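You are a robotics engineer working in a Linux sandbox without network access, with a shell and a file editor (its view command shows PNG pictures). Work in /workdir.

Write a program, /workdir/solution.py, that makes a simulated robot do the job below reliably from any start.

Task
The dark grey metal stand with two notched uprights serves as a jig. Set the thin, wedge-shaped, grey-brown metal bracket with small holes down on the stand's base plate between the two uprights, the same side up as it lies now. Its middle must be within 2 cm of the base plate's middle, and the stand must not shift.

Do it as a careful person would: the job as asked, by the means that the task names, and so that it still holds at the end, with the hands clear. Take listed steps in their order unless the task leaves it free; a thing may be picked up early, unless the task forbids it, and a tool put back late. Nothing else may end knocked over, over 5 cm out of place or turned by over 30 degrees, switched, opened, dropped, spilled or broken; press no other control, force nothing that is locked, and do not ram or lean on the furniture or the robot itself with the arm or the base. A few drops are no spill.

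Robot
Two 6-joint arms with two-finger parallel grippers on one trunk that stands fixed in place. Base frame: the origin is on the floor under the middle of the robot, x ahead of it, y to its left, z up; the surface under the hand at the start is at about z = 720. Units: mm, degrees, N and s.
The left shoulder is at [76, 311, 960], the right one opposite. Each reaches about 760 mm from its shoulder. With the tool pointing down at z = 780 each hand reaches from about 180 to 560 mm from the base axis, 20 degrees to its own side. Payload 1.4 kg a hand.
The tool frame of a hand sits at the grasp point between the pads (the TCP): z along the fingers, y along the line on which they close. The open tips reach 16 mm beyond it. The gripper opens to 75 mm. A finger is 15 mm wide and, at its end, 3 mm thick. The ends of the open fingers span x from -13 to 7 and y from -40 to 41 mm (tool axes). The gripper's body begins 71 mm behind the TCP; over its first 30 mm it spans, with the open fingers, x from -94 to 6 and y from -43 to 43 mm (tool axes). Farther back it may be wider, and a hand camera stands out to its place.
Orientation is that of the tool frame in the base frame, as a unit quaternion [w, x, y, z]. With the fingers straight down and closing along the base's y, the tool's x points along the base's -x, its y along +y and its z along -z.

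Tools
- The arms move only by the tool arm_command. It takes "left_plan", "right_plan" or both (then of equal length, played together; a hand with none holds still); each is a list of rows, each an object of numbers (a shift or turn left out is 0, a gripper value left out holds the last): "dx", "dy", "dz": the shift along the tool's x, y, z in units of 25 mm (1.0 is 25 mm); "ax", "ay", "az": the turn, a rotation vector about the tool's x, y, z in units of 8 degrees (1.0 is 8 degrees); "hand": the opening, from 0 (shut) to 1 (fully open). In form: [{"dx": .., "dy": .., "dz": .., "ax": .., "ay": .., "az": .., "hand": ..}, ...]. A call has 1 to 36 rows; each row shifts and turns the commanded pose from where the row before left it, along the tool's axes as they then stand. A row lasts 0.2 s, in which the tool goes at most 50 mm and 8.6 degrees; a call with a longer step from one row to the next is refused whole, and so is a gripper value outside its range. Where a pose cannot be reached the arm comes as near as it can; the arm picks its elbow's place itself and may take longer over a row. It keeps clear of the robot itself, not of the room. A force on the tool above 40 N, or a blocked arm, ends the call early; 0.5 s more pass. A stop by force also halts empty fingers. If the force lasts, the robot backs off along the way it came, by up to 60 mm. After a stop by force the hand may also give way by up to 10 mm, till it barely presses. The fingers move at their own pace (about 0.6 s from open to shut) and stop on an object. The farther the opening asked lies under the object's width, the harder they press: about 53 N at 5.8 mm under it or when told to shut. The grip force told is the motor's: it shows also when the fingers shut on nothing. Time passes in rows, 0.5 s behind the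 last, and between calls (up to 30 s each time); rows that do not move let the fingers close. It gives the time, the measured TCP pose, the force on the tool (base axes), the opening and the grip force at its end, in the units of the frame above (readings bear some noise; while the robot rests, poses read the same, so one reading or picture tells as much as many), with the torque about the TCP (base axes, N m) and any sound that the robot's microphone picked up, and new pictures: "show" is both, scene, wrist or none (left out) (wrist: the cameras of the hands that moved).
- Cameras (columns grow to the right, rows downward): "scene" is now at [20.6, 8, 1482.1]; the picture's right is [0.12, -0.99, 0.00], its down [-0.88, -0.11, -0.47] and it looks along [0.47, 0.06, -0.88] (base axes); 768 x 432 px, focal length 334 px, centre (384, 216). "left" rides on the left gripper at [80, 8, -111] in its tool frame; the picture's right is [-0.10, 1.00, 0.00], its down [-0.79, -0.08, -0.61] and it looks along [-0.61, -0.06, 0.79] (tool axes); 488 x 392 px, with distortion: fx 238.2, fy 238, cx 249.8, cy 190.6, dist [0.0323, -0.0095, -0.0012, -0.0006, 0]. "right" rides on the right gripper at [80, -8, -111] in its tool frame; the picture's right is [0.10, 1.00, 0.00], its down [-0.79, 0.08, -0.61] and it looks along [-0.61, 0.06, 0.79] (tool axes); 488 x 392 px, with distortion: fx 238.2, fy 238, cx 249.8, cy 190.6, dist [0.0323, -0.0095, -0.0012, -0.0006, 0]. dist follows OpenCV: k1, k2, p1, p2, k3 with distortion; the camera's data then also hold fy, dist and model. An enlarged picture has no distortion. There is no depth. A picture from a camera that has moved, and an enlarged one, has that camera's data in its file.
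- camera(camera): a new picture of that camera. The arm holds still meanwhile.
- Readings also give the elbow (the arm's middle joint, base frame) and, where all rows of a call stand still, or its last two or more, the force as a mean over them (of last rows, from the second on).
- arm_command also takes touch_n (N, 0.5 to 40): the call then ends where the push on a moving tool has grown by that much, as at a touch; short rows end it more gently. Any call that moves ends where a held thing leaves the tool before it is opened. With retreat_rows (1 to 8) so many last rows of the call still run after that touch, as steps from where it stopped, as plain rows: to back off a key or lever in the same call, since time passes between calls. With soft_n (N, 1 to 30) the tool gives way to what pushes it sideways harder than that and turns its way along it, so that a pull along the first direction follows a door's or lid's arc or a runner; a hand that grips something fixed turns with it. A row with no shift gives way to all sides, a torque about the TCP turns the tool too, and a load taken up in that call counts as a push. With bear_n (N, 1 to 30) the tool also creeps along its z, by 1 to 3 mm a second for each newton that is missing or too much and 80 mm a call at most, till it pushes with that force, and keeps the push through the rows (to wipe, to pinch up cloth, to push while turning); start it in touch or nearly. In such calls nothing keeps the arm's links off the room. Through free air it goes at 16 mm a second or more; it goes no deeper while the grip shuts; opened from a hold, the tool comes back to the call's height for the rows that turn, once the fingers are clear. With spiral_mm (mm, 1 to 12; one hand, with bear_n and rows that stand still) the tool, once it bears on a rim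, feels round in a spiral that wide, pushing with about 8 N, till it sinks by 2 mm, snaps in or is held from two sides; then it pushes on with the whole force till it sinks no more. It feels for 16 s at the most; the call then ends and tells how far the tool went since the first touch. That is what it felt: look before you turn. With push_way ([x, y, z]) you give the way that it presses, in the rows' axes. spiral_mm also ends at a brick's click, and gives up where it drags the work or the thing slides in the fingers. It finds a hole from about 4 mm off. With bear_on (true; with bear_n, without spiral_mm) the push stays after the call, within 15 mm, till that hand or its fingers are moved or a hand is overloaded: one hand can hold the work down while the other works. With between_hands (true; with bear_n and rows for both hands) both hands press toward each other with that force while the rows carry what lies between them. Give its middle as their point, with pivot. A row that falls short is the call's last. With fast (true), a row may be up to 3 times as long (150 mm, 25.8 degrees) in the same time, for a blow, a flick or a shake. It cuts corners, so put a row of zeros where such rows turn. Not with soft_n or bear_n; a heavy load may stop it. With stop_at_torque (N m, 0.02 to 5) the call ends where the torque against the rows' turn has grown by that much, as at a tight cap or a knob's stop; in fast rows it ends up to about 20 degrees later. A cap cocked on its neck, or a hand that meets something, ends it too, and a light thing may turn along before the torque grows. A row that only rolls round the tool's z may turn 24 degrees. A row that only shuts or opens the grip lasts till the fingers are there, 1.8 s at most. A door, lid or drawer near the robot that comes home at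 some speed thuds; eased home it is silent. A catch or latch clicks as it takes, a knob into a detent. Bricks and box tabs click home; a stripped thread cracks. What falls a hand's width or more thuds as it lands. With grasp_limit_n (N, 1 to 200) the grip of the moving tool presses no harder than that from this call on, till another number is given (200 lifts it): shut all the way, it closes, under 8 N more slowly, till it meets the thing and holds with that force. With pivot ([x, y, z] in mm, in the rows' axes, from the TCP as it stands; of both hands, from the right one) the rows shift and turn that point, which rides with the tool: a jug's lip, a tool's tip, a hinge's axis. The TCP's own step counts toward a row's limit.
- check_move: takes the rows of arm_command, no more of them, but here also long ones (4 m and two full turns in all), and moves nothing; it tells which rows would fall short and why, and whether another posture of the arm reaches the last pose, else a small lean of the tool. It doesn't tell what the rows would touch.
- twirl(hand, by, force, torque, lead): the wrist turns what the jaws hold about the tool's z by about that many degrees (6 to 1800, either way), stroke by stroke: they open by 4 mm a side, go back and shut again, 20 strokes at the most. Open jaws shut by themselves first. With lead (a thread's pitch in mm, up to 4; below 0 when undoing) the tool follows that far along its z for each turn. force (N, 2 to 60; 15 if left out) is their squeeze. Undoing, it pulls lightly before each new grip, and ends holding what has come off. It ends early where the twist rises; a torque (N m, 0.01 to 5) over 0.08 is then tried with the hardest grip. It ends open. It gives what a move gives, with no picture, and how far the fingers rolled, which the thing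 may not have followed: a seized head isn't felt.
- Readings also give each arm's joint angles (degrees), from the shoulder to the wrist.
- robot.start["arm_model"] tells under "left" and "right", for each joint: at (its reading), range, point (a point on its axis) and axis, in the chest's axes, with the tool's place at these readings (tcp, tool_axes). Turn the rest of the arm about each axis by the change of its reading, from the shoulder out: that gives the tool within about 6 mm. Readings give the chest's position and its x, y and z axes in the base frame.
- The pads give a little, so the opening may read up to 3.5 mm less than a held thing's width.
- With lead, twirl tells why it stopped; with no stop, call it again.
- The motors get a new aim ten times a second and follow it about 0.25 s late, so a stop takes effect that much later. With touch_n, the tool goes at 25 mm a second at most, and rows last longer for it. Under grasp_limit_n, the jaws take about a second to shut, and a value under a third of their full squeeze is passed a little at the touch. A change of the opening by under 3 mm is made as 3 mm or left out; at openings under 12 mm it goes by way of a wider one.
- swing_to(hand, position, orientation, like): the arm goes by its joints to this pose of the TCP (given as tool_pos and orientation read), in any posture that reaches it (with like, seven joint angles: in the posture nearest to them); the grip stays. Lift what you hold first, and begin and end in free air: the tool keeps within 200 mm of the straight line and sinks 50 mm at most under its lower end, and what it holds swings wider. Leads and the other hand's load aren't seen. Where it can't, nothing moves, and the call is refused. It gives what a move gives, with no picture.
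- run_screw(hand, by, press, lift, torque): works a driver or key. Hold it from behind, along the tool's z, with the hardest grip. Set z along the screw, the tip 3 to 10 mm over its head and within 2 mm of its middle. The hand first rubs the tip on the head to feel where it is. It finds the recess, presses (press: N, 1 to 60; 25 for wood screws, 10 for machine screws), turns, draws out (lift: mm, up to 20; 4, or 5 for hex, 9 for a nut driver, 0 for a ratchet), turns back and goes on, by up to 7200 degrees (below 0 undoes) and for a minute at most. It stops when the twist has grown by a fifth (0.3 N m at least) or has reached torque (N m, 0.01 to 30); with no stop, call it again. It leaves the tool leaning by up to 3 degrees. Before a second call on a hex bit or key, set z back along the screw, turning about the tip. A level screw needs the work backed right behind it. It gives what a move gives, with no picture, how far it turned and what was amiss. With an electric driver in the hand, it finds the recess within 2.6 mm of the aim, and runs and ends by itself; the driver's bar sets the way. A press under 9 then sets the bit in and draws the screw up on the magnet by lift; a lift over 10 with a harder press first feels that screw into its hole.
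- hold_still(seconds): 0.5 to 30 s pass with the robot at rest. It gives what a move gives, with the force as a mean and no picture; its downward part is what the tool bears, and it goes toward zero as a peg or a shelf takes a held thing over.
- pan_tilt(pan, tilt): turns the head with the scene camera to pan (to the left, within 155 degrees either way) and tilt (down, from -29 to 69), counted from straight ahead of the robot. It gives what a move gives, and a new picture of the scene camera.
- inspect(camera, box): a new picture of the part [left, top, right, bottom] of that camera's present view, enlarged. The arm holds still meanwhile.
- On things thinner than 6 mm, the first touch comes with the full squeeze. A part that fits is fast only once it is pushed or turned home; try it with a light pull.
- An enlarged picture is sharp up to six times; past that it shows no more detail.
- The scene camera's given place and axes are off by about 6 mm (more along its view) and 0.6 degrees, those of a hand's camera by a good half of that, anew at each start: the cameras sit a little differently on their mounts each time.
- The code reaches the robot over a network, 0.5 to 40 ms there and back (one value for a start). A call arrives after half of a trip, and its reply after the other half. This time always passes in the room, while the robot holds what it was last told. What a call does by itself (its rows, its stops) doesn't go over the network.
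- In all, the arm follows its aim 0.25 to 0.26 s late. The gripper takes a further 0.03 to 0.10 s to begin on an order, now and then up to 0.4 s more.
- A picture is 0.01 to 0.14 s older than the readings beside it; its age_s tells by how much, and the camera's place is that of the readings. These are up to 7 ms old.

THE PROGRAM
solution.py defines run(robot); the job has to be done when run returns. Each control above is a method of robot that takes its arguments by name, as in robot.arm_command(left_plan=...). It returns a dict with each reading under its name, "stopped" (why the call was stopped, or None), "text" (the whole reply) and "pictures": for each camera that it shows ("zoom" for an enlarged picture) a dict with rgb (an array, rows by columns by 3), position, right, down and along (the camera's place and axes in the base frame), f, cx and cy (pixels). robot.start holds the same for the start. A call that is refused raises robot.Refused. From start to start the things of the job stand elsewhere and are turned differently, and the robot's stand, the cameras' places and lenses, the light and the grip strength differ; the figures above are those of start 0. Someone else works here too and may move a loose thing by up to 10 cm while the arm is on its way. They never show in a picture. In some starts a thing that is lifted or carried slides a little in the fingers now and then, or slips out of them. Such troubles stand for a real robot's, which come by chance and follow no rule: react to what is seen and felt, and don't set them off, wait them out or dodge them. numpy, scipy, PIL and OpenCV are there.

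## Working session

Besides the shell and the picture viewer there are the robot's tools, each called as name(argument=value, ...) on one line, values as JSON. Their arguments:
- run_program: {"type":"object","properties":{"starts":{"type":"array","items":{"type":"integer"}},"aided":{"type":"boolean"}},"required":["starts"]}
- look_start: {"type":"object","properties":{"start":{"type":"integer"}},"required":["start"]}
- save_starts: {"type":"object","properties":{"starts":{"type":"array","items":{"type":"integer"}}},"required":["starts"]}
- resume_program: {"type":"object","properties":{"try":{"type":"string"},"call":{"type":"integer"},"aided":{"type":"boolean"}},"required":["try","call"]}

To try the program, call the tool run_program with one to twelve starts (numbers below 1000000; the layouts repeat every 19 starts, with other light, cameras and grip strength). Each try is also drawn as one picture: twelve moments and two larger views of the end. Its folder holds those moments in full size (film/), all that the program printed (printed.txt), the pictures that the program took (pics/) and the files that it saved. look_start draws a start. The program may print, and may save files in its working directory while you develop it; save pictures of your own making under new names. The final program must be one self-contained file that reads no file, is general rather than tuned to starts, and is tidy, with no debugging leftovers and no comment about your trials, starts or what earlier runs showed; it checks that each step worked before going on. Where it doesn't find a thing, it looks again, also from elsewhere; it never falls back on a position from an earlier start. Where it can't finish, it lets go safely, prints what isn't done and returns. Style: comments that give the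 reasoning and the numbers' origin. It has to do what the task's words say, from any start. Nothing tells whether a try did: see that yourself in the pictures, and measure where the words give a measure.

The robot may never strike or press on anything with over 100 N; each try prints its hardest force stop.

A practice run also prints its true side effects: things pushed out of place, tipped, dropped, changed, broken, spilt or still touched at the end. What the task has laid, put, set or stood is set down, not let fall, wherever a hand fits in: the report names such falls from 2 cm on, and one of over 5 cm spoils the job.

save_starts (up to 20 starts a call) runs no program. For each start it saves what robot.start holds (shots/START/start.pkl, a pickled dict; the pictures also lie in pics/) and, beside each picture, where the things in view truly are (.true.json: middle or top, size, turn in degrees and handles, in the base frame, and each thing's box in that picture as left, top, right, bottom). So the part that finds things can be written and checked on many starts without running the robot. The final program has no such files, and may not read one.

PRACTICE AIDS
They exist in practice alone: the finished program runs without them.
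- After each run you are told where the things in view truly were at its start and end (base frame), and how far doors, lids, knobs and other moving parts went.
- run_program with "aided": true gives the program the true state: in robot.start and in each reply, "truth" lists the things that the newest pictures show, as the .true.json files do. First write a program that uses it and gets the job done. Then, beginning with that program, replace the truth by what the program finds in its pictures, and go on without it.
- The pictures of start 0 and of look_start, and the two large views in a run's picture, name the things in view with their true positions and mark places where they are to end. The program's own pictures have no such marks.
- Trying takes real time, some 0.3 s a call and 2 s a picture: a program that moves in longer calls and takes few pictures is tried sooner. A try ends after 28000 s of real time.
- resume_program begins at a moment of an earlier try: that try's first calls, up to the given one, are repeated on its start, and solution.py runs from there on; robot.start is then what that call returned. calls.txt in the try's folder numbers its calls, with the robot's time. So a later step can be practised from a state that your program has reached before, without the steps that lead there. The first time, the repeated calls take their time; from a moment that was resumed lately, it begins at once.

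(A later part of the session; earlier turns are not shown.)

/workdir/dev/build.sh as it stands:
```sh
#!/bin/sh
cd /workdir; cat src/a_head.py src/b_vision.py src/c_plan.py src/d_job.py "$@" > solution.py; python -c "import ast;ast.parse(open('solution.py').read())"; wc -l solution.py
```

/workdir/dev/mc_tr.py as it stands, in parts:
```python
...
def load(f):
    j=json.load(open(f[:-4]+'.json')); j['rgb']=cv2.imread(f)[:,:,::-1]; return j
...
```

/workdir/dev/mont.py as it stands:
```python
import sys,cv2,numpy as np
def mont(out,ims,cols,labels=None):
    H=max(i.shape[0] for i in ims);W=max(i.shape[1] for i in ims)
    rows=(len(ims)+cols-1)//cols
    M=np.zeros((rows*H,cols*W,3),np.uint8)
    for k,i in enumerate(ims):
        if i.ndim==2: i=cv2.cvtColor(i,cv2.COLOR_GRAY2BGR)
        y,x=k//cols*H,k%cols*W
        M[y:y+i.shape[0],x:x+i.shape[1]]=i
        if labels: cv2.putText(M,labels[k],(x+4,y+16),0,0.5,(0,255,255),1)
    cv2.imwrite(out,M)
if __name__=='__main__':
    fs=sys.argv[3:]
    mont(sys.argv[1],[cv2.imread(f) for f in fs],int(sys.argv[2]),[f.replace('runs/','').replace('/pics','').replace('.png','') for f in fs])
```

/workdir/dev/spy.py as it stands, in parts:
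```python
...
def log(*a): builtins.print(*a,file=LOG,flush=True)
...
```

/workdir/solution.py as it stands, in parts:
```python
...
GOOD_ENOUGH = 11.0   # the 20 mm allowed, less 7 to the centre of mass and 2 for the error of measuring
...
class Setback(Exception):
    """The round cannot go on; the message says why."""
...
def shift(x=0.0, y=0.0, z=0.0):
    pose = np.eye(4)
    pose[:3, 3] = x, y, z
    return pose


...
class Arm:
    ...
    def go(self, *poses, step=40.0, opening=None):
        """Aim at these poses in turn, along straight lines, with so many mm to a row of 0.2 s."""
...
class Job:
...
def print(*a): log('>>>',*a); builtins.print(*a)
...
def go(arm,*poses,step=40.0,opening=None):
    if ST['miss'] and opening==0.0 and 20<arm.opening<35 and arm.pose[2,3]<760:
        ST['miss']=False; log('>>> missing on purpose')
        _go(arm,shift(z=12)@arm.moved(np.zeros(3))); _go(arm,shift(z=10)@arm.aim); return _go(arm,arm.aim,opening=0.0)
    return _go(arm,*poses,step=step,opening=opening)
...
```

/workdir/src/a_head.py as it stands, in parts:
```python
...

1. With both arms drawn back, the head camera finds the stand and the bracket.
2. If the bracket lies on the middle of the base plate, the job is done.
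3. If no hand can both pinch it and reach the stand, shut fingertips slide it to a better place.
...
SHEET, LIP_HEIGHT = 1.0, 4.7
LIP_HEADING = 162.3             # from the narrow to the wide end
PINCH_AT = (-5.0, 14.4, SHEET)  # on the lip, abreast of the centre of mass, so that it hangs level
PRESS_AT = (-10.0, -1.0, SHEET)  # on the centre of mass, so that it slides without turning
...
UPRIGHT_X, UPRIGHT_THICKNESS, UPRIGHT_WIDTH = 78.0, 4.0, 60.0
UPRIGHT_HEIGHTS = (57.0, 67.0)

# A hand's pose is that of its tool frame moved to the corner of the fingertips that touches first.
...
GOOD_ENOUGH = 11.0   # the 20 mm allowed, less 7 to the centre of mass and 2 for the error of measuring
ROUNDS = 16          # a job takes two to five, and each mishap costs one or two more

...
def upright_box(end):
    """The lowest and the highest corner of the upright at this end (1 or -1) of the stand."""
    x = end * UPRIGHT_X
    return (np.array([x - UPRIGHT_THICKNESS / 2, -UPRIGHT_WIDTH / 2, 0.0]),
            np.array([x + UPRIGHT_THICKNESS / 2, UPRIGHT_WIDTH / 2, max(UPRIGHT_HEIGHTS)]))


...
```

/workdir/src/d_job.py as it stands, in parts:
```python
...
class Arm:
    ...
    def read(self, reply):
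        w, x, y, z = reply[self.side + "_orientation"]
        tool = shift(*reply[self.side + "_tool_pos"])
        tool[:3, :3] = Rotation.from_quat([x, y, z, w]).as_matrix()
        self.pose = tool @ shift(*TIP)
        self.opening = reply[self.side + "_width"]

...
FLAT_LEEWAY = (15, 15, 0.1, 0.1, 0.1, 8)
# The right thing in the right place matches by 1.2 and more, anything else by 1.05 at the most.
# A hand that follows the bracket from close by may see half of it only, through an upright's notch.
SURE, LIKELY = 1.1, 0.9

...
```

```bash
cd /workdir && python - <<'E'
def edit(p,pairs):
    s=open(p).read()
    for a,b in pairs:
        assert s.count(a)==1,a
        s=s.replace(a,b)
    open(p,'w').write(s)
edit('src/a_head.py',[
("UPRIGHT_HEIGHTS = (57.0, 67.0)\n","UPRIGHT_HEIGHT = 67.0  # of the taller one, since the two ends are not told apart\n"),
("max(UPRIGHT_HEIGHTS)","UPRIGHT_HEIGHT"),
("1. With both arms drawn back, the head camera finds the stand and the bracket.\n",
 "1. With both arms drawn back, the head camera finds the stand and the bracket. If it cannot, the\n   hands' cameras look from other sides.\n"),
("ROUNDS = 16          # a job takes two to five, and each mishap costs one or two more",
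 "ROUNDS = 16          # enough for three slides, the pinch and several mishaps"),
("""PINCH_AT = (-5.0, 14.4, SHEET)  # on the lip""","""PINCH_AT = (-5.0, 14.4, SHEET)   # on the lip"""),
("""LIP_HEADING = 162.3             # from""","""LIP_HEADING = 162.3              # from"""),
])
edit('src/d_job.py',[
("""# The right thing in the right place matches by 1.2 and more, anything else by 1.05 at the most.
# A hand that follows the bracket from close by may see half of it only, through an upright's notch.
""","""# A match is the sum of two shares, of colour and of edges, so over 1 it cannot rest on one alone.
# A hand that follows the bracket from close by may see half of it only, through an upright's notch.
"""),
])
E
dev/build.sh; awk 'length>120{print FILENAME": "FNR": "length}' solution.py; python - <<'E'
import ast,collections
t=ast.parse(open('/workdir/solution.py').read())
loads=collections.Counter()
for n in ast.walk(t):
    if isinstance(n,ast.Name) and isinstance(n.ctx,ast.Load): loads[n.id]+=1
    if isinstance(n,ast.Attribute) and isinstance(n.ctx,ast.Load): loads[n.attr]+=1
for n in ast.walk(t):
    names=[]
    if isinstance(n,(ast.FunctionDef,ast.ClassDef)): names=[n.name]
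    elif isinstance(n,ast.Name) and isinstance(n.ctx,ast.Store): names=[n.id]
    elif isinstance(n,ast.Attribute) and isinstance(n.ctx,ast.Store): names=[n.attr]
    elif isinstance(n,ast.alias): names=[n.asname or n.name]
    for k in names:
        if not loads[k] and not k.startswith('_'): print('unused',k,getattr(n,'lineno',''))
for f in ast.walk(t):
    if isinstance(f,ast.FunctionDef):
        used={n.id for n in ast.walk(f) if isinstance(n,ast.Name) and isinstance(n.ctx,ast.Load)}
        for k in [a.arg for a in f.args.args]+[n.id for n in ast.walk(f) if isinstance(n,ast.Name) and isinstance(n.ctx,ast.Store)]:
            if k not in used and k not in('_','self'): print('unused local',f.name,k)
E
grep -n "open(\|pickle\|truth\|log(" solution.py; sed -n '/^class Arm/,$p' solution.py | sed -n '1,95p'
```

```text
931 solution.py
unused run 923
192:        red, green, blue = cv2.split(np.log(smooth + 8.0))  # the offset tames the grain in the dark
class Arm:
    """One arm. Its soft joints rest up to 12 mm off their aim, so aim and reading are kept apart."""

    def __init__(self, robot, side, sign):
        self.robot, self.side, self.sign = robot, side, sign
        self.read(robot.start)
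        self.aim = self.pose
        self.parked = False
        self.offsets = []

    def offset(self):
        """The way from a place in the survey to where this arm's readings put it. It varies with the posture."""
        return np.mean(self.offsets[-2:] or [np.zeros(3)], axis=0)

    def read(self, reply):
        w, x, y, z = reply[self.side + "_orientation"]
        tool = shift(*reply[self.side + "_tool_pos"])
        tool[:3, :3] = Rotation.from_quat([x, y, z, w]).as_matrix()
        self.pose = tool @ shift(*TIP)
        self.opening = reply[self.side + "_width"]

    def lag(self):
        return self.aim[:3, 3] - self.pose[:3, 3]

    def moved(self, way):
        """The pose that lies this far from where the hand is, turned as it is aimed."""
        return shift(*way - self.lag()) @ self.aim

    def go(self, *poses, step=40.0, opening=None):
        """Aim at these poses in turn, along straight lines, with so many mm to a row of 0.2 s."""
        tools = steps_along([self.aim, *poses], step, 7.5) @ shift(*-TIP)
        rows = [dict(zip(("dx", "dy", "dz", "ax", "ay", "az"),
                         np.r_[(inverse(a) @ b)[:3, 3] / 25.0, turn_between(a, b) / 8.0].tolist()))
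                for a, b in zip(tools, tools[1:])]
        if opening is not None:
            rows[0]["hand"] = opening / FULL_OPENING
            rows += [{"dx": 0.0}] * (4 - len(rows))  # time for the fingers to get there
        self.parked = False
        for first in range(0, len(rows), 36):
            reply = self.robot.arm_command(**{self.side + "_plan": rows[first:first + 36]})
            self.read(reply)
            # A row that is out of reach ends the call too. The next call starts where the arm got to.
            trouble = reply["stopped"] or next((key for key in reply if "out of reach" in key), None)
            if trouble:
                self.aim = self.pose
                raise Setback(f"the {self.side} arm stopped short ({trouble})")
        self.aim = poses[-1]
        if np.linalg.norm(self.lag()) > 45.0:
            self.aim = self.pose
            raise Setback(f"the {self.side} arm did not get to its aim")

    def steer(self, pose, step=15.0):
        """Bring the reading, rather than the aim, to this pose nearby."""
        self.go(shift(*np.clip(self.lag(), -20.0, 20.0)) @ pose, step=step)

    def touch_down(self, pose, step):
        """Go down to a pose where the hand should touch, and on in steps till it sinks no more.

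        Joint friction hides so light a touch from the force reading, but the height tells. The arm
        presses with only about 0.35 N for each mm that its aim lies deeper.
        """
        self.steer(pose, step=5.0)
        for _ in range(int(36.0 / step)):
            height, astray = self.pose[2, 3], (pose - self.pose)[:2, 3]
            self.go(shift(*np.clip(0.7 * astray, -step, step), -step) @ self.aim, step=2.0 * step)
            if height - self.pose[2, 3] < 0.4 * step:
                break
        else:
            raise Setback("the hand found nothing under it")
        if self.pose[2, 3] > pose[2, 3] + 12.0:
            raise Setback("the hand was held up above the work")

    def look(self):
        """A picture from the hand's camera, in which the gripper itself is blanked out."""
        view = View(self.robot.camera(camera=self.side)["pictures"][self.side])
        for sign in (1, -1):
            view.cover(apply(self.pose, finger_points(self.opening, sign)), 6)
        view.cover(apply(self.pose, box_corners((-99, -75, -87), (1, 75, -78))), 6)  # the fingers' rail
        return view

    def park(self):
        """Rise clear of the work, then draw back in front of the shoulder, out of the head's view."""
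        if self.parked:
            return
        rise = TABLE_Z + SAFE_HEIGHT - self.pose[2, 3]
        if rise > 0:
            with contextlib.suppress(Setback):  # the way on rises as well, and is easier on the joints
                self.go(*way_up(self.moved(np.zeros(3)), rise), step=20.0)
        self.go(shift(260.0, 340.0 * self.sign, 970.0) @ hand_down(0.0, 0.0))
        self.aim = self.pose  # the arm hardly sags here, so this clears any error that a stop has left in the aim
        self.parked = True


# -------------------------------------------------------------------------------------- the job
```

```bash
cd /workdir && cp solution.py old/final_candidate1.py && cat > dev/fault4.py <<'E'

# ==== practice-only: let the bracket fall on the plate's edge, several times in one try
ROUNDS=40
Q=[]
_cr=Job.carry
def carry(j,arm,grip,route,stand):
    _cr(j,arm,grip,route,stand)
    if Q and ST['armed']:
        d=Q.pop(0); ST['armed']=False
        arm.go(shift(*stand[:3,1]*d)@arm.aim,step=10.); arm.go(arm.aim,opening=13.); arm.go(arm.aim,opening=0.)
        log('>>> dropped aside',d); raise Setback('dropped on purpose')
Job.carry=carry
ST=dict(armed=True)
_ts=Job.take_stock
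def take_stock(j):
    d=_ts(j)
    if d<GOOD_ENOUGH and Q: ST['armed']=True; log('>>> recovered',d); return 15.
    return d
Job.take_stock=take_stock
_wk=Job.work
def work(j):
    k=int(abs(j.robot.start['left_tool_pos'][0])*10)%2
    Q.extend([[42,-30,52],[-42,32,-52]][k]); return _wk(j)
Job.work=work
E
dev/build.sh dev/spy.py dev/fault4.py
```

```text
1038 solution.py
```

run_program(starts=[61,46,43,54])

```text
start 61: the program ran to its end; ended at 743 s after 566 calls; force stops 0; side effects: none; picture: runs/019_start61/film.png
truly, at the start (base frame, mm): bent shield plate middle [490.0, -5.0, 722.0], turned -135.0 degrees; soldering iron rest middle [321.0, -154.0, 753.0], turned -45.0 degrees; solder sucker plunger middle [447.0, -295.0, 730.0], slid to -0.0 (shut 0.0, open 36.0); red meter probe middle [387.0, -378.0, 727.0], turned -135.0 degrees; blue solder sucker middle [524.0, -218.0, 730.0], turned -135.0 degrees; black meter probe middle [415.0, -406.0, 727.0], turned -135.0 degrees; red test lead middle [438.0, -472.0, 725.0]; block battery middle [608.0, -240.0, 744.0], turned -125.0 degrees; black test lead middle [474.0, -489.0, 724.0]; teal multimeter middle [615.0, -375.0, 741.0], turned -135.0 degrees; small flux brush middle [619.0, -97.0, 724.0], turned -133.0 degrees
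truly, at the end (base frame, mm): bent shield plate middle [248.0, -128.0, 722.0], turned -131.0 degrees; soldering iron rest middle [321.0, -154.0, 753.0], turned -45.0 degrees; red meter probe middle [387.0, -378.0, 727.0], turned -135.0 degrees; black meter probe middle [415.0, -406.0, 727.0], turned -135.0 degrees; red test lead middle [438.0, -472.0, 725.0]; black test lead middle [474.0, -489.0, 724.0]; blue solder sucker middle [524.0, -218.0, 730.0], turned -135.0 degrees; multimeter dial middle [607.0, -367.0, 757.0], turned to 0.0 degrees (shut 0.0, open 180.0); teal multimeter middle [615.0, -375.0, 741.0], turned -135.0 degrees; block battery middle [608.0, -240.0, 744.0], turned -125.0 degrees
truly, parts that move: solder sucker plunger slides from 0 (shut) to 36 (open) mm: -0 at the start, -0 to -0 on the way, -0 at the end; multimeter dial turns from 0 (shut) to 180 (open) degrees: 0 at the start, 0 to 0 on the way, 0 at the end; solder sucker release button slides from 0 (shut) to 3 (open) mm: -0 at the start, -0 to -0 on the way, -0 at the end; red strip switch turns from -12 (shut) to 12 (open) degrees: -12 at the start, -12 to -12 on the way, -12 at the end
(left hand out of reach, approached as far as the arm can).
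Looking again: the left arm stopped short (left hand out of reach, approached as far as the arm can).
Looking again: the left arm stopped short (left hand out of reach, approached as far as the arm can).
Looking again: the left arm stopped short (left hand out of reach, approached as far as the arm can).
Looking again: the left arm stopped short (left hand out of reach, approached as far as the arm can).
Looking again: the left arm stopped short (left hand out of reach, approached as far as the arm can).
Looking again: the left arm stopped short (left hand out of reach, approached as far as the arm can).
Looking again: the left arm stopped short (left hand out of reach, approached as far as the arm can).
Looking again: the left arm stopped short (left hand out of reach, approached as far as the arm can).
Looking again: the left arm stopped short (left hand out of reach, approached as far as the arm can).
Looking again: the left arm stopped short (left hand out of reach, approached as far as the arm can).
Looking again: the left arm stopped short (left hand out of reach, approached as far as the arm can).
Looking again: the left arm stopped short (left hand out of reach, approached as far as the arm can).
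Looking again: the left arm stopped short (left hand out of reach, approached as far as the arm can).
Looking again: the left arm stopped short (left hand out of reach, approached as far as the arm can).
Looking again: the left arm stopped short (left hand out of reach, approached as far as the arm can).
Looking again: the left arm stopped short (left hand out of reach, approached as far as the arm can).
Looking again: the left arm stopped short (left hand out of reach, approached as far as the arm can).
Looking again: the left arm stopped short (left hand out of reach, approached as far as the arm can).
Looking again: the left arm stopped short (left hand out of reach, approached as far as the arm can).
Looking again: the left arm stopped short (left hand out of reach, approached as far as the arm can).
Looking again: the left arm stopped short (left hand out of reach, approached as far as the arm can).
Looking again: the left arm stopped short (left hand out of reach, approached as far as the arm can).
Looking again: the left arm stopped short (left hand out of reach, approached as far as the arm can).
Not done: the bracket is not on the middle of the base plate; it still lies 76 mm from there.

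start 46: the program ran to its end; ended at 351 s after 352 calls; force stops 0; side effects: none; picture: runs/019_start46/film.png
truly, at the start (base frame, mm): bent shield plate middle [518.0, -48.0, 722.0], turned -135.0 degrees; soldering iron rest middle [373.0, -23.0, 753.0], turned -45.0 degrees; solder sucker plunger middle [482.0, -260.0, 730.0], slid to -0.0 (shut 0.0, open 36.0); solder sucker release button middle [518.0, -224.0, 743.0], slid to -0.0 (shut 0.0, open 3.0); red meter probe middle [422.0, -342.0, 727.0], turned -135.0 degrees; blue solder sucker middle [560.0, -183.0, 730.0], turned -135.0 degrees; black meter probe middle [450.0, -370.0, 727.0], turned -135.0 degrees; red test lead middle [473.0, -437.0, 725.0]; block battery middle [643.0, -205.0, 744.0], turned -125.0 degrees; multimeter dial middle [643.0, -332.0, 757.0], turned to 0.0 degrees (shut 0.0, open 180.0); black test lead middle [509.0, -454.0, 724.0]; teal multimeter middle [651.0, -339.0, 741.0], turned -135.0 degrees; small flux brush middle [655.0, -61.0, 724.0], turned -133.0 degrees; flux tin lid middle [693.0, -99.0, 739.0], turned -135.0 degrees; tin of flux paste middle [693.0, -99.0, 730.0], turned -135.0 degrees; reel of solder wire middle [741.0, -229.0, 737.0], turned -135.0 degrees
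truly, at the end (base frame, mm): bent shield plate middle [371.0, -24.0, 730.0], turned -136.0 degrees; soldering iron rest middle [373.0, -22.0, 753.0], turned -45.0 degrees; red meter probe middle [422.0, -342.0, 727.0], turned -135.0 degrees; black meter probe middle [450.0, -370.0, 727.0], turned -135.0 degrees; solder sucker plunger middle [482.0, -260.0, 730.0], slid to -0.0 (shut 0.0, open 36.0); red test lead middle [473.0, -437.0, 725.0]; black test lead middle [509.0, -454.0, 724.0]; blue solder sucker middle [560.0, -183.0, 730.0], turned -135.0 degrees; multimeter dial middle [643.0, -332.0, 757.0], turned to 0.0 degrees (shut 0.0, open 180.0)
truly, parts that move: solder sucker plunger slides from 0 (shut) to 36 (open) mm: -0 at the start, -0 to -0 on the way, -0 at the end; solder sucker release button slides from 0 (shut) to 3 (open) mm: -0 at the start, -0 to -0 on the way, -0 at the end; multimeter dial turns from 0 (shut) to 180 (open) degrees: 0 at the start, 0 to 0 on the way, 0 at the end
Looking again: dropped on purpose.
Looking again: dropped on purpose.
Looking again: the bracket has slid in the fingers.
Looking again: the bracket has slid in the fingers.
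Looking again: the bracket has slid in the fingers.
Looking again: the bracket has slid in the fingers.
Looking again: the bracket has slid in the fingers.
Looking again: dropped on purpose.
Done: the bracket lies on the base plate, 1 mm from its middle.

start 43: the program ran to its end; ended at 190 s after 203 calls; force stops 0; side effects: none; picture: runs/019_start43/film.png
truly, at the start (base frame, mm): bent shield plate middle [513.0, 88.0, 722.0], turned -135.0 degrees; soldering iron rest middle [477.0, -125.0, 753.0], turned -45.0 degrees; solder sucker plunger middle [518.0, -295.0, 730.0], slid to -0.0 (shut 0.0, open 36.0); blue solder sucker middle [595.0, -218.0, 730.0], turned -135.0 degrees; red meter probe middle [457.0, -378.0, 727.0], turned -135.0 degrees; black meter probe middle [485.0, -406.0, 727.0], turned -135.0 degrees; block battery middle [679.0, -240.0, 744.0], turned -125.0 degrees; small flux brush middle [690.0, -97.0, 724.0], turned -133.0 degrees
truly, at the end (base frame, mm): bent shield plate middle [474.0, -125.0, 730.0], turned -135.0 degrees; soldering iron rest middle [477.0, -125.0, 753.0], turned -45.0 degrees; red meter probe middle [457.0, -378.0, 727.0], turned -135.0 degrees; black meter probe middle [485.0, -406.0, 727.0], turned -135.0 degrees; solder sucker plunger middle [518.0, -295.0, 730.0], slid to -0.0 (shut 0.0, open 36.0); red test lead middle [509.0, -472.0, 725.0]; solder sucker release button middle [554.0, -259.0, 743.0], slid to -0.0 (shut 0.0, open 3.0); black test lead middle [545.0, -489.0, 724.0]; blue solder sucker middle [595.0, -218.0, 730.0], turned -135.0 degrees
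truly, parts that move: solder sucker plunger slides from 0 (shut) to 36 (open) mm: -0 at the start, -0 to -0 on the way, -0 at the end; solder sucker release button slides from 0 (shut) to 3 (open) mm: -0 at the start, -0 to -0 on the way, -0 at the end; multimeter dial turns from 0 (shut) to 180 (open) degrees: 0 at the start, 0 to 0 on the way, 0 at the end
Looking again: the bracket lies 17 mm from where it was thought to be.
Looking again: dropped on purpose.
Looking again: dropped on purpose.
Looking again: dropped on purpose.
Done: the bracket lies on the base plate, 2 mm from its middle.

start 54: the program ran to its end; ended at 244 s after 253 calls; force stops 0; side effects: none; picture: runs/019_start54/film.png
truly, at the start (base frame, mm): bent shield plate middle [604.0, -10.0, 722.0], turned -135.0 degrees; soldering iron rest middle [522.0, -180.0, 753.0], turned -45.0 degrees; solder sucker plunger middle [482.0, -331.0, 730.0], slid to -0.0 (shut 0.0, open 36.0); blue solder sucker middle [560.0, -253.0, 730.0], turned -135.0 degrees; red meter probe middle [422.0, -413.0, 727.0], turned -135.0 degrees; black meter probe middle [450.0, -441.0, 727.0], turned -135.0 degrees
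truly, at the end (base frame, mm): bent shield plate middle [521.0, -182.0, 730.0], turned -136.0 degrees; soldering iron rest middle [522.0, -179.0, 753.0], turned -45.0 degrees; red meter probe middle [422.0, -413.0, 727.0], turned -135.0 degrees; black meter probe middle [450.0, -441.0, 727.0], turned -135.0 degrees; solder sucker plunger middle [494.0, -343.0, 731.0], slid to -0.0 (shut 0.0, open 36.0); red test lead middle [473.0, -507.0, 725.0]; blue solder sucker middle [576.0, -271.0, 730.0], turned -139.0 degrees; black test lead middle [509.0, -524.0, 724.0]; multimeter dial middle [643.0, -402.0, 757.0], turned to 0.0 degrees (shut 0.0, open 180.0)
truly, parts that move: solder sucker plunger slides from 0 (shut) to 36 (open) mm: -0 at the start, -0 to -0 on the way, -0 at the end; multimeter dial turns from 0 (shut) to 180 (open) degrees: 0 at the start, 0 to 0 on the way, 0 at the end; solder sucker release button slides from 0 (shut) to 3 (open) mm: -0 at the start, -0 to -0 on the way, -0 at the end; red strip switch turns from -12 (shut) to 12 (open) degrees: -12 at the start, -12 to -12 on the way, -12 at the end
Looking again: the bracket lies 14 mm from where it was thought to be.
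Looking again: dropped on purpose.
Looking again: dropped on purpose.
Looking again: dropped on purpose.
Done: the bracket lies on the base plate, 2 mm from its middle.
```

```bash
cd /workdir && f(){ grep "SURVEY\|PLAN\|>>>\|offset\|held" runs/019_start$1/log.txt | sed 's/array//g' | cut -c1-185; }; f 61 | head -42; echo; f 46 | head -62
```

```text
SURVEY scene [481.8  -3.2 720. ] -135 [ 313.7 -152.6] -135 rel [-224.4   14. ] 
PLAN ('Pinch', ('right', 20, -18), [([482.,  -3.]), ([536., -57.]), ([ 378., -216.]), ([ 314., -153.])])
>>> Looking again: the bracket lies 16 mm from where it was thought to be.
SURVEY scene [481.7  -3.1 720. ] -135 [ 313.6 -152.5] -135 rel [-224.5   14.1] 
PLAN ('Pinch', ('right', 20, -18), [([482.,  -3.]), ([536., -57.]), ([ 378., -216.]), ([ 314., -152.])])
    offset [14.6 -4.1 -5.1] miss [-2.  -0.4  0. ]
    held ('1.75', [4.0, 2.0, 0.0]) ('1.40', [-8.0, 1.0, 29.0])
    held ('1.69', [4.0, 1.0, 2.0]) ('1.29', [-10.0, -1.0, 35.0])
    held ('1.68', [6.0, 3.0, -2.0]) ('1.47', [-10.0, 1.0, 35.0])
    held ('1.69', [6.0, 3.0, -2.0]) ('1.50', [-11.0, 0.0, 35.0])
>>> dropped aside -42
>>> Looking again: dropped on purpose.
SURVEY scene [ 286.1 -121.2  720. ] -121 [ 313.8 -153.2] -135 rel [ -3.2 -42.2] 
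PLAN ('Slide', ('right', 15, 71), ([100, 140]))
>>> Looking again: the bracket lies 14 mm from where it was thought to be.
SURVEY scene [ 286.3 -121.   720. ] -121 [ 314.1 -153. ] -135 rel [ -3.2 -42.3] 
PLAN ('Slide', ('right', 15, 71), ([100, 140]))
    offset [ 5.6  3.7 -7.1] miss [-2.5 -4.9 -1.8]
SURVEY scene [351.2  24.3 720. ] 177 [ 313.9 -152.4] -135 rel [-151.5  -98.3] 
PLAN ('Pinch', ('right', 20, -18), [([351.,  24.]), ([ 485., -109.]), ([ 378., -216.]), ([ 314., -152.])])
>>> Looking again: the bracket lies 18 mm from where it was thought to be.
SURVEY scene [351.   24.1 720. ] 177 [ 313.7 -152.6] -135 rel [-151.5  -98.3] 
PLAN ('Pinch', ('right', 20, -18), [([351.,  24.]), ([ 484., -109.]), ([ 378., -216.]), ([ 314., -153.])])
    offset [ 13.  -11.2  -6.5] miss [-2.4 -3.  -2. ]
    held ('1.60', [1.0, 2.0, 2.0]) ('1.56', [-3.0, 2.0, 10.0])
    held ('1.69', [2.0, 2.0, 1.0]) ('1.48', [-4.0, 1.0, 12.0])
    held ('1.57', [4.0, 4.0, 5.0]) ('1.41', [-13.0, -0.0, 37.0])
    held ('1.68', [4.0, 3.0, -2.0]) ('1.44', [-13.0, -0.0, 37.0])
SURVEY scene [ 311.3 -152.6  728. ] -135 [ 313.8 -152.3] -135 rel [ 2.  -1.5] 
>>> recovered 1.805963343747741
PLAN ('Pinch', ('right', 20, -18), [([ 311., -153.]), ([ 314., -152.])])
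    offset [12.3 -4.1 -4.5] miss [-2.8 -0.   2.3]
    held ('1.72', [5.0, 3.0, -3.0]) ('1.53', [-10.0, 1.0, 33.0])
    held ('1.70', [5.0, 3.0, -3.0]) ('1.45', [-11.0, 1.0, 37.0])
    held ('1.71', [4.0, 3.0, -2.0]) ('1.44', [-13.0, 1.0, 40.0])
>>> dropped aside 32
>>> Looking again: dropped on purpose.
SURVEY scene [ 349.9 -182.2  720. ] -149 [ 314.4 -153.6] -135 rel [-4.8 45.2] 
PLAN ('Slide', ('right', 25, 27), ([ 20, -40]))
    offset [ 5.2 -2.6 -6.3] miss [-4.5 -1.4 -2.6]
SURVEY scene [ 362.8 -190.3  720. ] -175 [ 313.7 -152.6] -135 rel [-7.9 61.4] 
PLAN ('Pinch', ('right', 15, -18), [([ 363., -190.]), ([ 314., -153.])])

SURVEY scene [517.3 -42.3 720. ] -136 [373.4 -16.1] -136 rel [-84.2 119.6] 
PLAN ('Pinch', ('right', 20, -18), [([517., -42.]), ([437., -80.]), ([373., -16.])])
    offset [4.  4.1 2.4] miss [-4.3 -1.2  1.7]
    held ('1.82', [5.0, -1.0, 0.0]) ('1.46', [-6.0, -4.0, 30.0])
    held ('1.79', [5.0, -1.0, 0.0]) ('1.39', [-9.0, -5.0, 36.0])
    held ('1.72', [6.0, -1.0, -1.0]) ('1.37', [-12.0, -5.0, 46.0])
>>> dropped aside 42
>>> Looking again: dropped on purpose.
SURVEY scene [404.8 -53.6 720. ] -157 [373.1 -19. ] -135 rel [ 1.7 46.9] 
PLAN ('Slide', ('right', 15, 12), ([ 20, -40]))
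    offset [3.9 5.7 6.1] miss [-2.9  1.1  1.3]
SURVEY scene [411.  -74.2 720. ] -167 [373.3 -16.6] -136 rel [13.5 67.5] 
PLAN ('Pinch', ('right', 15, -18), [([411., -74.]), ([373., -17.])])
    offset [7.6 3.6 4.3] miss [-2.8 -0.3 -0.3]
    held ('1.74', [3.0, -1.0, 0.0]) ('1.35', [-8.0, -3.0, 37.0])
    held ('1.71', [3.0, -1.0, -1.0]) ('1.38', [-12.0, -4.0, 49.0])
    held ('1.72', [3.0, -1.0, -1.0]) ('1.41', [-10.0, -3.0, 44.0])
SURVEY scene [372.1 -18.3 728. ] -136 [372.3 -17.8] -136 rel [0.5 0.2] 
>>> recovered 2.5238055007605404
PLAN ('Pinch', ('right', 20, -18), [([372., -18.]), ([372., -18.])])
    offset [3.7 7.1 5.3] miss [-3.4 -1.   3.2]
    held ('1.77', [4.0, -1.0, -1.0]) ('1.41', [-13.0, -4.0, 40.0])
    held ('1.75', [4.0, -1.0, -2.0]) ('1.38', [-15.0, -4.0, 44.0])
>>> dropped aside -30
>>> Looking again: dropped on purpose.
SURVEY scene [351.2  -1.5 728. ] -136 [372.  -20.3] -136 rel [  1.7 -28. ] 
PLAN ('Pinch', ('left', 15, 162), [([351.,  -1.]), ([372., -20.])])
    offset [ 3.  -6.9  4.7] miss [-1.5 -1.5  5.1]
    held ('1.65', [-3.0, 0.0, -6.0]) ('1.11', [24.0, -2.0, 39.0])
    held ('1.78', [-2.0, 1.0, -4.0]) ('1.03', [30.0, -2.0, 48.0])
    held ('1.71', [1.0, -0.0, -13.0]) ('1.12', [26.0, -2.0, 42.0])
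>>> Looking again: the bracket has slid in the fingers.
SURVEY scene [368.  -17.5 728. ] -135 [372.1 -18.1] -136 rel [ 2.5 -3.3] 
>>> recovered 3.3999810097710537
PLAN ('Pinch', ('left', 15, 162), [([368., -18.]), ([372., -18.])])
    offset [ 2.6 -8.6  6. ] miss [-0.9 -1.6  5.6]
    held ('1.74', [-2.0, 1.0, -4.0]) ('1.13', [24.0, -2.0, 39.0])
    held ('1.76', [-1.0, 1.0, -3.0]) ('1.04', [30.0, -2.0, 50.0])
    held ('1.72', [2.0, -0.0, -12.0]) ('1.14', [26.0, -2.0, 43.0])
>>> Looking again: the bracket has slid in the fingers.
SURVEY scene [368.5 -15.3 728. ] -133 [372.3 -17.6] -136 rel [ 1.1 -4.3] 
>>> recovered 4.832936912290157
PLAN ('Pinch', ('left', 15, 162), [([368., -15.]), ([372., -18.])])
    offset [ 2.7 -8.9  6.8] miss [ 0.4 -2.1  5.4]
    held ('1.78', [-0.0, 1.0, -4.0]) ('1.14', [26.0, -2.0, 39.0])
    held ('1.76', [0.0, 0.0, -3.0]) ('0.97', [35.0, -3.0, 53.0])
    held ('1.69', [4.0, -0.0, -8.0]) ('1.05', [30.0, -2.0, 46.0])
>>> Looking again: the bracket has slid in the fingers.
SURVEY scene [367.6 -16.7 728. ] -133 [372.3 -17.3] -136 rel [ 2.9 -3.7] 
>>> recovered 3.8420536805150522
PLAN ('Pinch', ('left', 15, 162), [([368., -17.]), ([372., -17.])])
    offset [ 2.8 -9.4  7. ] miss [ 0.3 -1.7  5. ]
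    held ('1.75', [-0.0, 1.0, -4.0]) ('1.14', [25.0, -2.0, 38.0])
    held ('1.74', [-0.0, 0.0, -4.0]) ('0.98', [34.0, -3.0, 52.0])
    held ('1.69', [3.0, 0.0, -8.0]) ('1.07', [30.0, -2.0, 45.0])
>>> Looking again: the bracket has slid in the fingers.
SURVEY scene [366.6 -19.2 728. ] -133 [371.8 -19.4] -136 rel [ 3.5 -3.7] 
>>> recovered 3.918103133327902
PLAN ('Pinch', ('left', 15, 162), [([367., -19.]), ([372., -19.])])
    offset [ 3.2 -7.8  7.3] miss [ 0.9 -1.1  5.8]
    held ('1.79', [0.0, 1.0, -4.0]) ('1.13', [26.0, -2.0, 39.0])
    held ('1.75', [3.0, -0.0, -13.0]) ('1.04', [31.0, -2.0, 47.0])
```

```bash
cd /workdir && f(){ grep "SURVEY\|PLAN\|>>>\|offset" runs/019_start$1/log.txt | sed 's/array//g' | cut -c1-150; }; f 54; echo; f 43
```

```text
SURVEY scene [593.9  -3.  720. ] -135 [ 511.1 -172.9] -135 rel [-178.6  -61.9] 
PLAN ('Pinch', ('right', 35, -18), [([594.,  -3.]), ([574.,  17.]), ([ 448., -109.]), ([ 511., -173.])])
>>> Looking again: the bracket lies 14 mm from where it was thought to be.
SURVEY scene [594.2  -3.7 720. ] -135 [ 511.5 -173.5] -135 rel [-178.5  -61.8] 
PLAN ('Slide', ('left', 35, -74), ([-40,  20]))
    offset [ 9.2 -4.7 -2.3] miss [-6.   0.2 -1. ]
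SURVEY scene [561.2  14.1 720. ] -135 [ 511.4 -173.8] -135 rel [-167.9  -97.8] 
PLAN ('Pinch', ('right', 35, -18), [([561.,  14.]), ([ 448., -110.]), ([ 511., -174.])])
    offset [10.3 -7.5  1.3] miss [-2.7 -0.4  2.9]
>>> dropped aside 42
>>> Looking again: dropped on purpose.
SURVEY scene [ 548.9 -214.6  720. ] -117 [ 511.3 -172.8] -135 rel [ 2.9 56.2] 
PLAN ('Pinch', ('right', 20, -18), [([ 549., -215.]), ([ 511., -173.])])
    offset [  7.7 -14.5   3.7] miss [ 0.4 -2.2  8. ]
SURVEY scene [ 507.6 -177.5  728. ] -137 [ 511.4 -172.9] -135 rel [6.  0.6] 
>>> recovered 3.044243119840941
PLAN ('Pinch', ('right', 20, -18), [([ 508., -178.]), ([ 511., -173.])])
    offset [ 8.9 -7.5  3.1] miss [ 0.5 -0.1  5.9]
>>> dropped aside -30
>>> Looking again: dropped on purpose.
SURVEY scene [ 472.4 -145.   720. ] -150 [ 511.5 -173.9] -135 rel [  7.2 -48. ] 
PLAN ('Slide', ('right', 15, -9), ([-40,  40]))
    offset [ 4.7 -9.8  4.9] miss [ 4.6 -0.8 -3.1]
SURVEY scene [ 439.8 -104.1  720. ] -145 [ 511.5 -173.4] -135 rel [  1.8 -99.7] 
PLAN ('Pinch', ('right', 20, -18), [([ 440., -104.]), ([ 512., -173.])])
    offset [ 10.7 -10.2   0.8] miss [ 0.2 -2.4  4.2]
SURVEY scene [ 509.7 -176.6  728. ] -136 [ 511.2 -173.5] -135 rel [3.2 1.1] 
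>>> recovered 1.2239836385086051
PLAN ('Pinch', ('right', 20, -18), [([ 510., -177.]), ([ 511., -174.])])
    offset [ 8.9 -7.3  3.5] miss [0.3 0.3 6.3]
>>> dropped aside 52
>>> Looking again: dropped on purpose.
SURVEY scene [ 555.4 -206.7  720. ] -131 [ 511.2 -172.8] -135 rel [-7.4 55.2] 
PLAN ('Pinch', ('right', 20, -18), [([ 555., -207.]), ([ 511., -173.])])
    offset [  4.5 -16.3   4.6] miss [-0.9 -5.2  7.5]
SURVEY scene [ 511.4 -175.9  728. ] -136 [ 511.6 -173.2] -135 rel [2.1 1.7] 
>>> Done: the bracket lies on the base plate, 2 mm from its middle.

SURVEY scene [515.1  94.2 720. ] -135 [ 479.4 -119. ] -135 rel [-176.4 -124.9] 
PLAN ('Pinch', ('right', 35, -18), [([515.,  94.]), ([416., -56.]), ([ 479., -119.])])
>>> Looking again: the bracket lies 17 mm from where it was thought to be.
SURVEY scene [515.2  94.4 720. ] -135 [ 479.4 -118.8] -135 rel [-176.5 -124.9] 
PLAN ('Pinch', ('right', 35, -18), [([515.,  94.]), ([416., -55.]), ([ 479., -119.])])
    offset [  2.3 -16.1  -9.8] miss [-2.6 -1.9  0.2]
>>> dropped aside 42
>>> Looking again: dropped on purpose.
SURVEY scene [ 519.5 -161.   720. ] -116 [ 479.1 -118.5] -135 rel [ 1.7 58.6] 
PLAN ('Pinch', ('right', 20, -18), [([ 519., -161.]), ([ 479., -119.])])
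    offset [-10.1 -14.3  -6.8] miss [ 2.8  0.4 -8.4]
SURVEY scene [ 482.6 -112.6  728. ] -136 [ 479.4 -118.8] -135 rel [-6.7 -2.1] 
>>> recovered 9.900962928538016
PLAN ('Pinch', ('right', 20, -18), [([ 483., -113.]), ([ 479., -119.])])
    offset [ -6.  -10.4  -5.6] miss [1.  0.2 1.7]
>>> dropped aside -30
>>> Looking again: dropped on purpose.
SURVEY scene [ 458.  -103.2  728. ] -135 [ 479.6 -119.1] -135 rel [  3.9 -26.6] 
PLAN ('Pinch', ('right', 20, -18), [([ 458., -103.]), ([ 480., -119.])])
    offset [ -5.9 -11.5  -6. ] miss [-3.4 -0.9  2.5]
SURVEY scene [ 478.8 -121.   728. ] -135 [ 479.4 -118.4] -135 rel [2.3 1.4] 
>>> recovered 1.5604127684189593
PLAN ('Pinch', ('right', 20, -18), [([ 479., -121.]), ([ 479., -118.])])
    offset [ -5.8 -10.9  -5.8] miss [ 1.1 -0.2  1.4]
>>> dropped aside 52
>>> Looking again: dropped on purpose.
SURVEY scene [ 529.2 -157.4  720. ] -129 [ 479.1 -118.1] -135 rel [-7.4 63.3] 
PLAN ('Pinch', ('right', 20, -18), [([ 529., -157.]), ([ 479., -118.])])
    offset [ -7.8 -13.   -7.4] miss [-5.  -1.5 -2. ]
SURVEY scene [ 476.8 -118.8  728. ] -135 [ 479.3 -119.1] -135 rel [ 1.6 -2.1] 
>>> Done: the bracket lies on the base plate, 2 mm from its middle.
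```

```bash
cd /workdir && grep "SURVEY\|PLAN\|>>>\|offset" runs/019_start61/log.txt | sed 's/array//g' | cut -c1-230 | sed -n '32,60p'; echo; awk '/dropped aside 42/{p=1} /recovered/{p=0} p' runs/019_start54/log.txt | grep -v "lag\| see " | cut -c1-130 | head -60
```

```text
    offset [13.7 -6.3 -7.6] miss [-5.  -1.4  0.7]
SURVEY scene [ 308.7 -151.4  728. ] -137 [ 313.9 -152.3] -135 rel [ 3.  -4.2] 
>>> recovered 4.146928647815179
PLAN ('Pinch', ('right', 20, -18), [([ 309., -151.]), ([ 314., -152.])])
    offset [12.  -3.2 -4.6] miss [-1.1  0.2  2.3]
>>> dropped aside -52
>>> Looking again: dropped on purpose.
SURVEY scene [ 272.1 -106.4  720. ] -131 [ 313.9 -152.1] -135 rel [ -2.8 -61.9] 
PLAN ('Slide', ('left', 15, -145), ([-40, -20]))
    offset [ -0.  -10.5   3. ] miss [-3.9  2.1 -1.3]
SURVEY scene [ 241.2 -126.5  720. ] -130 [ 314.1 -152.5] -135 rel [ 33.  -69.9] 
PLAN ('Slide', ('left', 15, 155), ([100, 100]))
>>> KEY left hand out of reach, approached as far as the arm can row 1 (row 1: the arm would meet the robot's body; short by 8.0 mm and 0.0 degrees)
>>> Looking again: the left arm stopped short (left hand out of reach, approached as far as the arm can).
SURVEY scene [ 241.  -126.1  720. ] -130 [ 314. -152.] -135 rel [ 33.1 -70. ] 
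PLAN ('Slide', ('left', 15, 155), ([100, 100]))
>>> KEY left hand out of reach, approached as far as the arm can row 2 (row 2: the arm would meet the robot's body; short by 16.0 mm and 0.0 degrees)
>>> Looking again: the left arm stopped short (left hand out of reach, approached as far as the arm can).
SURVEY scene [ 241.2 -126.2  720. ] -130 [ 314.1 -152.2] -135 rel [ 33. -70.] 
PLAN ('Slide', ('left', 15, 155), ([100, 100]))
>>> KEY left hand out of reach, approached as far as the arm can row 2 (row 2: the arm would meet the robot's body; short by 13.0 mm and 0.0 degrees)
>>> Looking again: the left arm stopped short (left hand out of reach, approached as far as the arm can).
SURVEY scene [ 240.9 -126.7  720. ] -130 [ 313.8 -152.6] -135 rel [ 33.1 -70. ] 
PLAN ('Slide', ('left', 15, 154), ([100, 100]))
>>> KEY left hand out of reach, approached as far as the arm can row 2 (row 2: the arm would meet the robot's body; short by 12.0 mm and 0.0 degrees)
>>> Looking again: the left arm stopped short (left hand out of reach, approached as far as the arm can).
SURVEY scene [ 241.1 -126.4  720. ] -130 [ 313.9 -152.4] -135 rel [ 33. -70.] 
PLAN ('Slide', ('left', 15, 155), ([100, 100]))
>>> KEY left hand out of reach, approached as far as the arm can row 2 (row 2: the arm would meet the robot's body; short by 15.0 mm and 0.0 degrees)

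>>> dropped aside 42
  59.7 right 9 [565.4, -220.2, 745.6] [-4.1, 0.5, 3.3] 0.0 
  60.5 right 1 [564.3, -220.5, 741.8] [1.1, 0.9, 3.2] 0.0 
  61.2 right 1 [562.8, -220.8, 738.0] [2.5, 0.7, 1.5] 0.0 
  62.0 right 1 [563.8, -220.3, 736.1] [-0.1, 0.4, 2.8] 0.0 
  62.7 right 1 [566.3, -220.2, 735.4] [-1.3, -0.2, 3.4] 0.0 
  63.5 right 1 [566.3, -220.2, 735.7] [0.2, 0.2, 1.8] 0.0 
  65.0 right 4 [568.5, -219.4, 737.4] [0.9, 0.9, 1.2] 14.0 
>>> Looking again: dropped on purpose.
  67.4 right 9 [532.3, -238.4, 867.4] [5.1, 0.8, -0.3] 14.0 
  69.5 right 8 [266.4, -339.5, 984.9] [3.3, 0.5, 1.5] 14.0 
SURVEY scene [ 548.9 -214.6  720. ] -117 [ 511.3 -172.8] -135 rel [ 2.9 56.2] 
PLAN ('Pinch', ('right', 20, -18), [array([ 549., -215.]), array([ 511., -173.])])
  73.8 right 8 [539.1, -260.2, 875.1] [-6.7, -0.7, -0.6] 27.0 
  74.9 right 3 [553.0, -247.5, 832.7] [-8.6, -1.4, 0.3] 27.0 
    bared 0.0
  76.3 right 3 [564.6, -238.8, 773.1] [-10.5, -0.2, 1.8] 27.0 
  77.2 right 2 [571.7, -233.0, 756.3] [-7.9, -1.3, 1.8] 27.0 
  78.5 right 3 [577.2, -226.9, 749.9] [1.8, -0.3, 1.9] 27.0 
  79.2 right 1 [572.8, -227.6, 741.8] [4.4, -0.2, 0.3] 27.0 
  80.0 right 1 [572.8, -227.6, 738.5] [1.3, 0.2, 1.5] 27.0 
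  80.7 right 1 [574.4, -227.4, 738.0] [4.5, -0.4, 4.0] 27.0 
    offset [  7.7 -14.5   3.7] miss [ 0.4 -2.2  8. ]
  82.3 right 4 [574.7, -225.5, 736.4] [2.5, 0.2, 3.7] 0.0 
  84.1 right 6 [563.4, -232.5, 769.3] [0.9, 0.5, -2.2] 0.0 
    held ('1.80', [1.0, 1.0, -2.0]) ('1.36', [-15.0, -2.0, 33.0])
  85.2 right 2 [576.2, -227.3, 792.8] [1.3, -0.5, -1.9] 0.0 
  86.5 right 4 [529.5, -190.7, 775.6] [7.6, 1.6, -1.4] 0.0 
    held ('1.63', [3.0, 2.0, -4.0]) ('1.32', [-17.0, -2.0, 39.0])
  88.1 right 4 [534.0, -189.4, 771.0] [2.6, 0.3, 0.3] 0.0 
  88.9 right 1 [529.3, -190.5, 764.3] [-1.8, -0.8, 1.5] 0.0 
  89.6 right 1 [530.2, -190.2, 763.0] [0.6, -0.5, 2.4] 0.0 
  90.4 right 1 [530.0, -190.2, 763.4] [0.5, 0.3, 0.5] 0.0 
  91.9 right 4 [530.2, -191.0, 763.2] [0.3, 0.0, 0.5] 14.0 
  93.9 right 7 [499.6, -207.3, 865.3] [-1.1, 0.2, -1.8] 14.0 
  96.0 right 8 [263.9, -340.7, 985.2] [2.3, 0.6, 0.5] 14.0 
SURVEY scene [ 507.6 -177.5  728. ] -137 [ 511.4 -172.9] -135 rel [6.  0.6] 
```

```bash
cd /workdir && ls runs/019_start54/pics/*zoom.png | wc -l; python - <<'E'
import pickle,sys,cv2,numpy as np
sys.path.insert(0,'dev')
from mont import mont
ims=[];lab=[]
for run in('54','46'):
    D=pickle.load(open(f'runs/019_start{run}/data2.pkl','rb'))
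    for i,d in enumerate(D):
        if d['tag']=='plate': ims.append(cv2.resize(d['pic']['rgb'][:,:,::-1].copy(),None,fx=.5,fy=.5,interpolation=cv2.INTER_AREA)); lab.append(f'{run} {i}')
mont('/tmp/m.png',ims[2:16],5,lab[2:16])
E
```

```text
39
```

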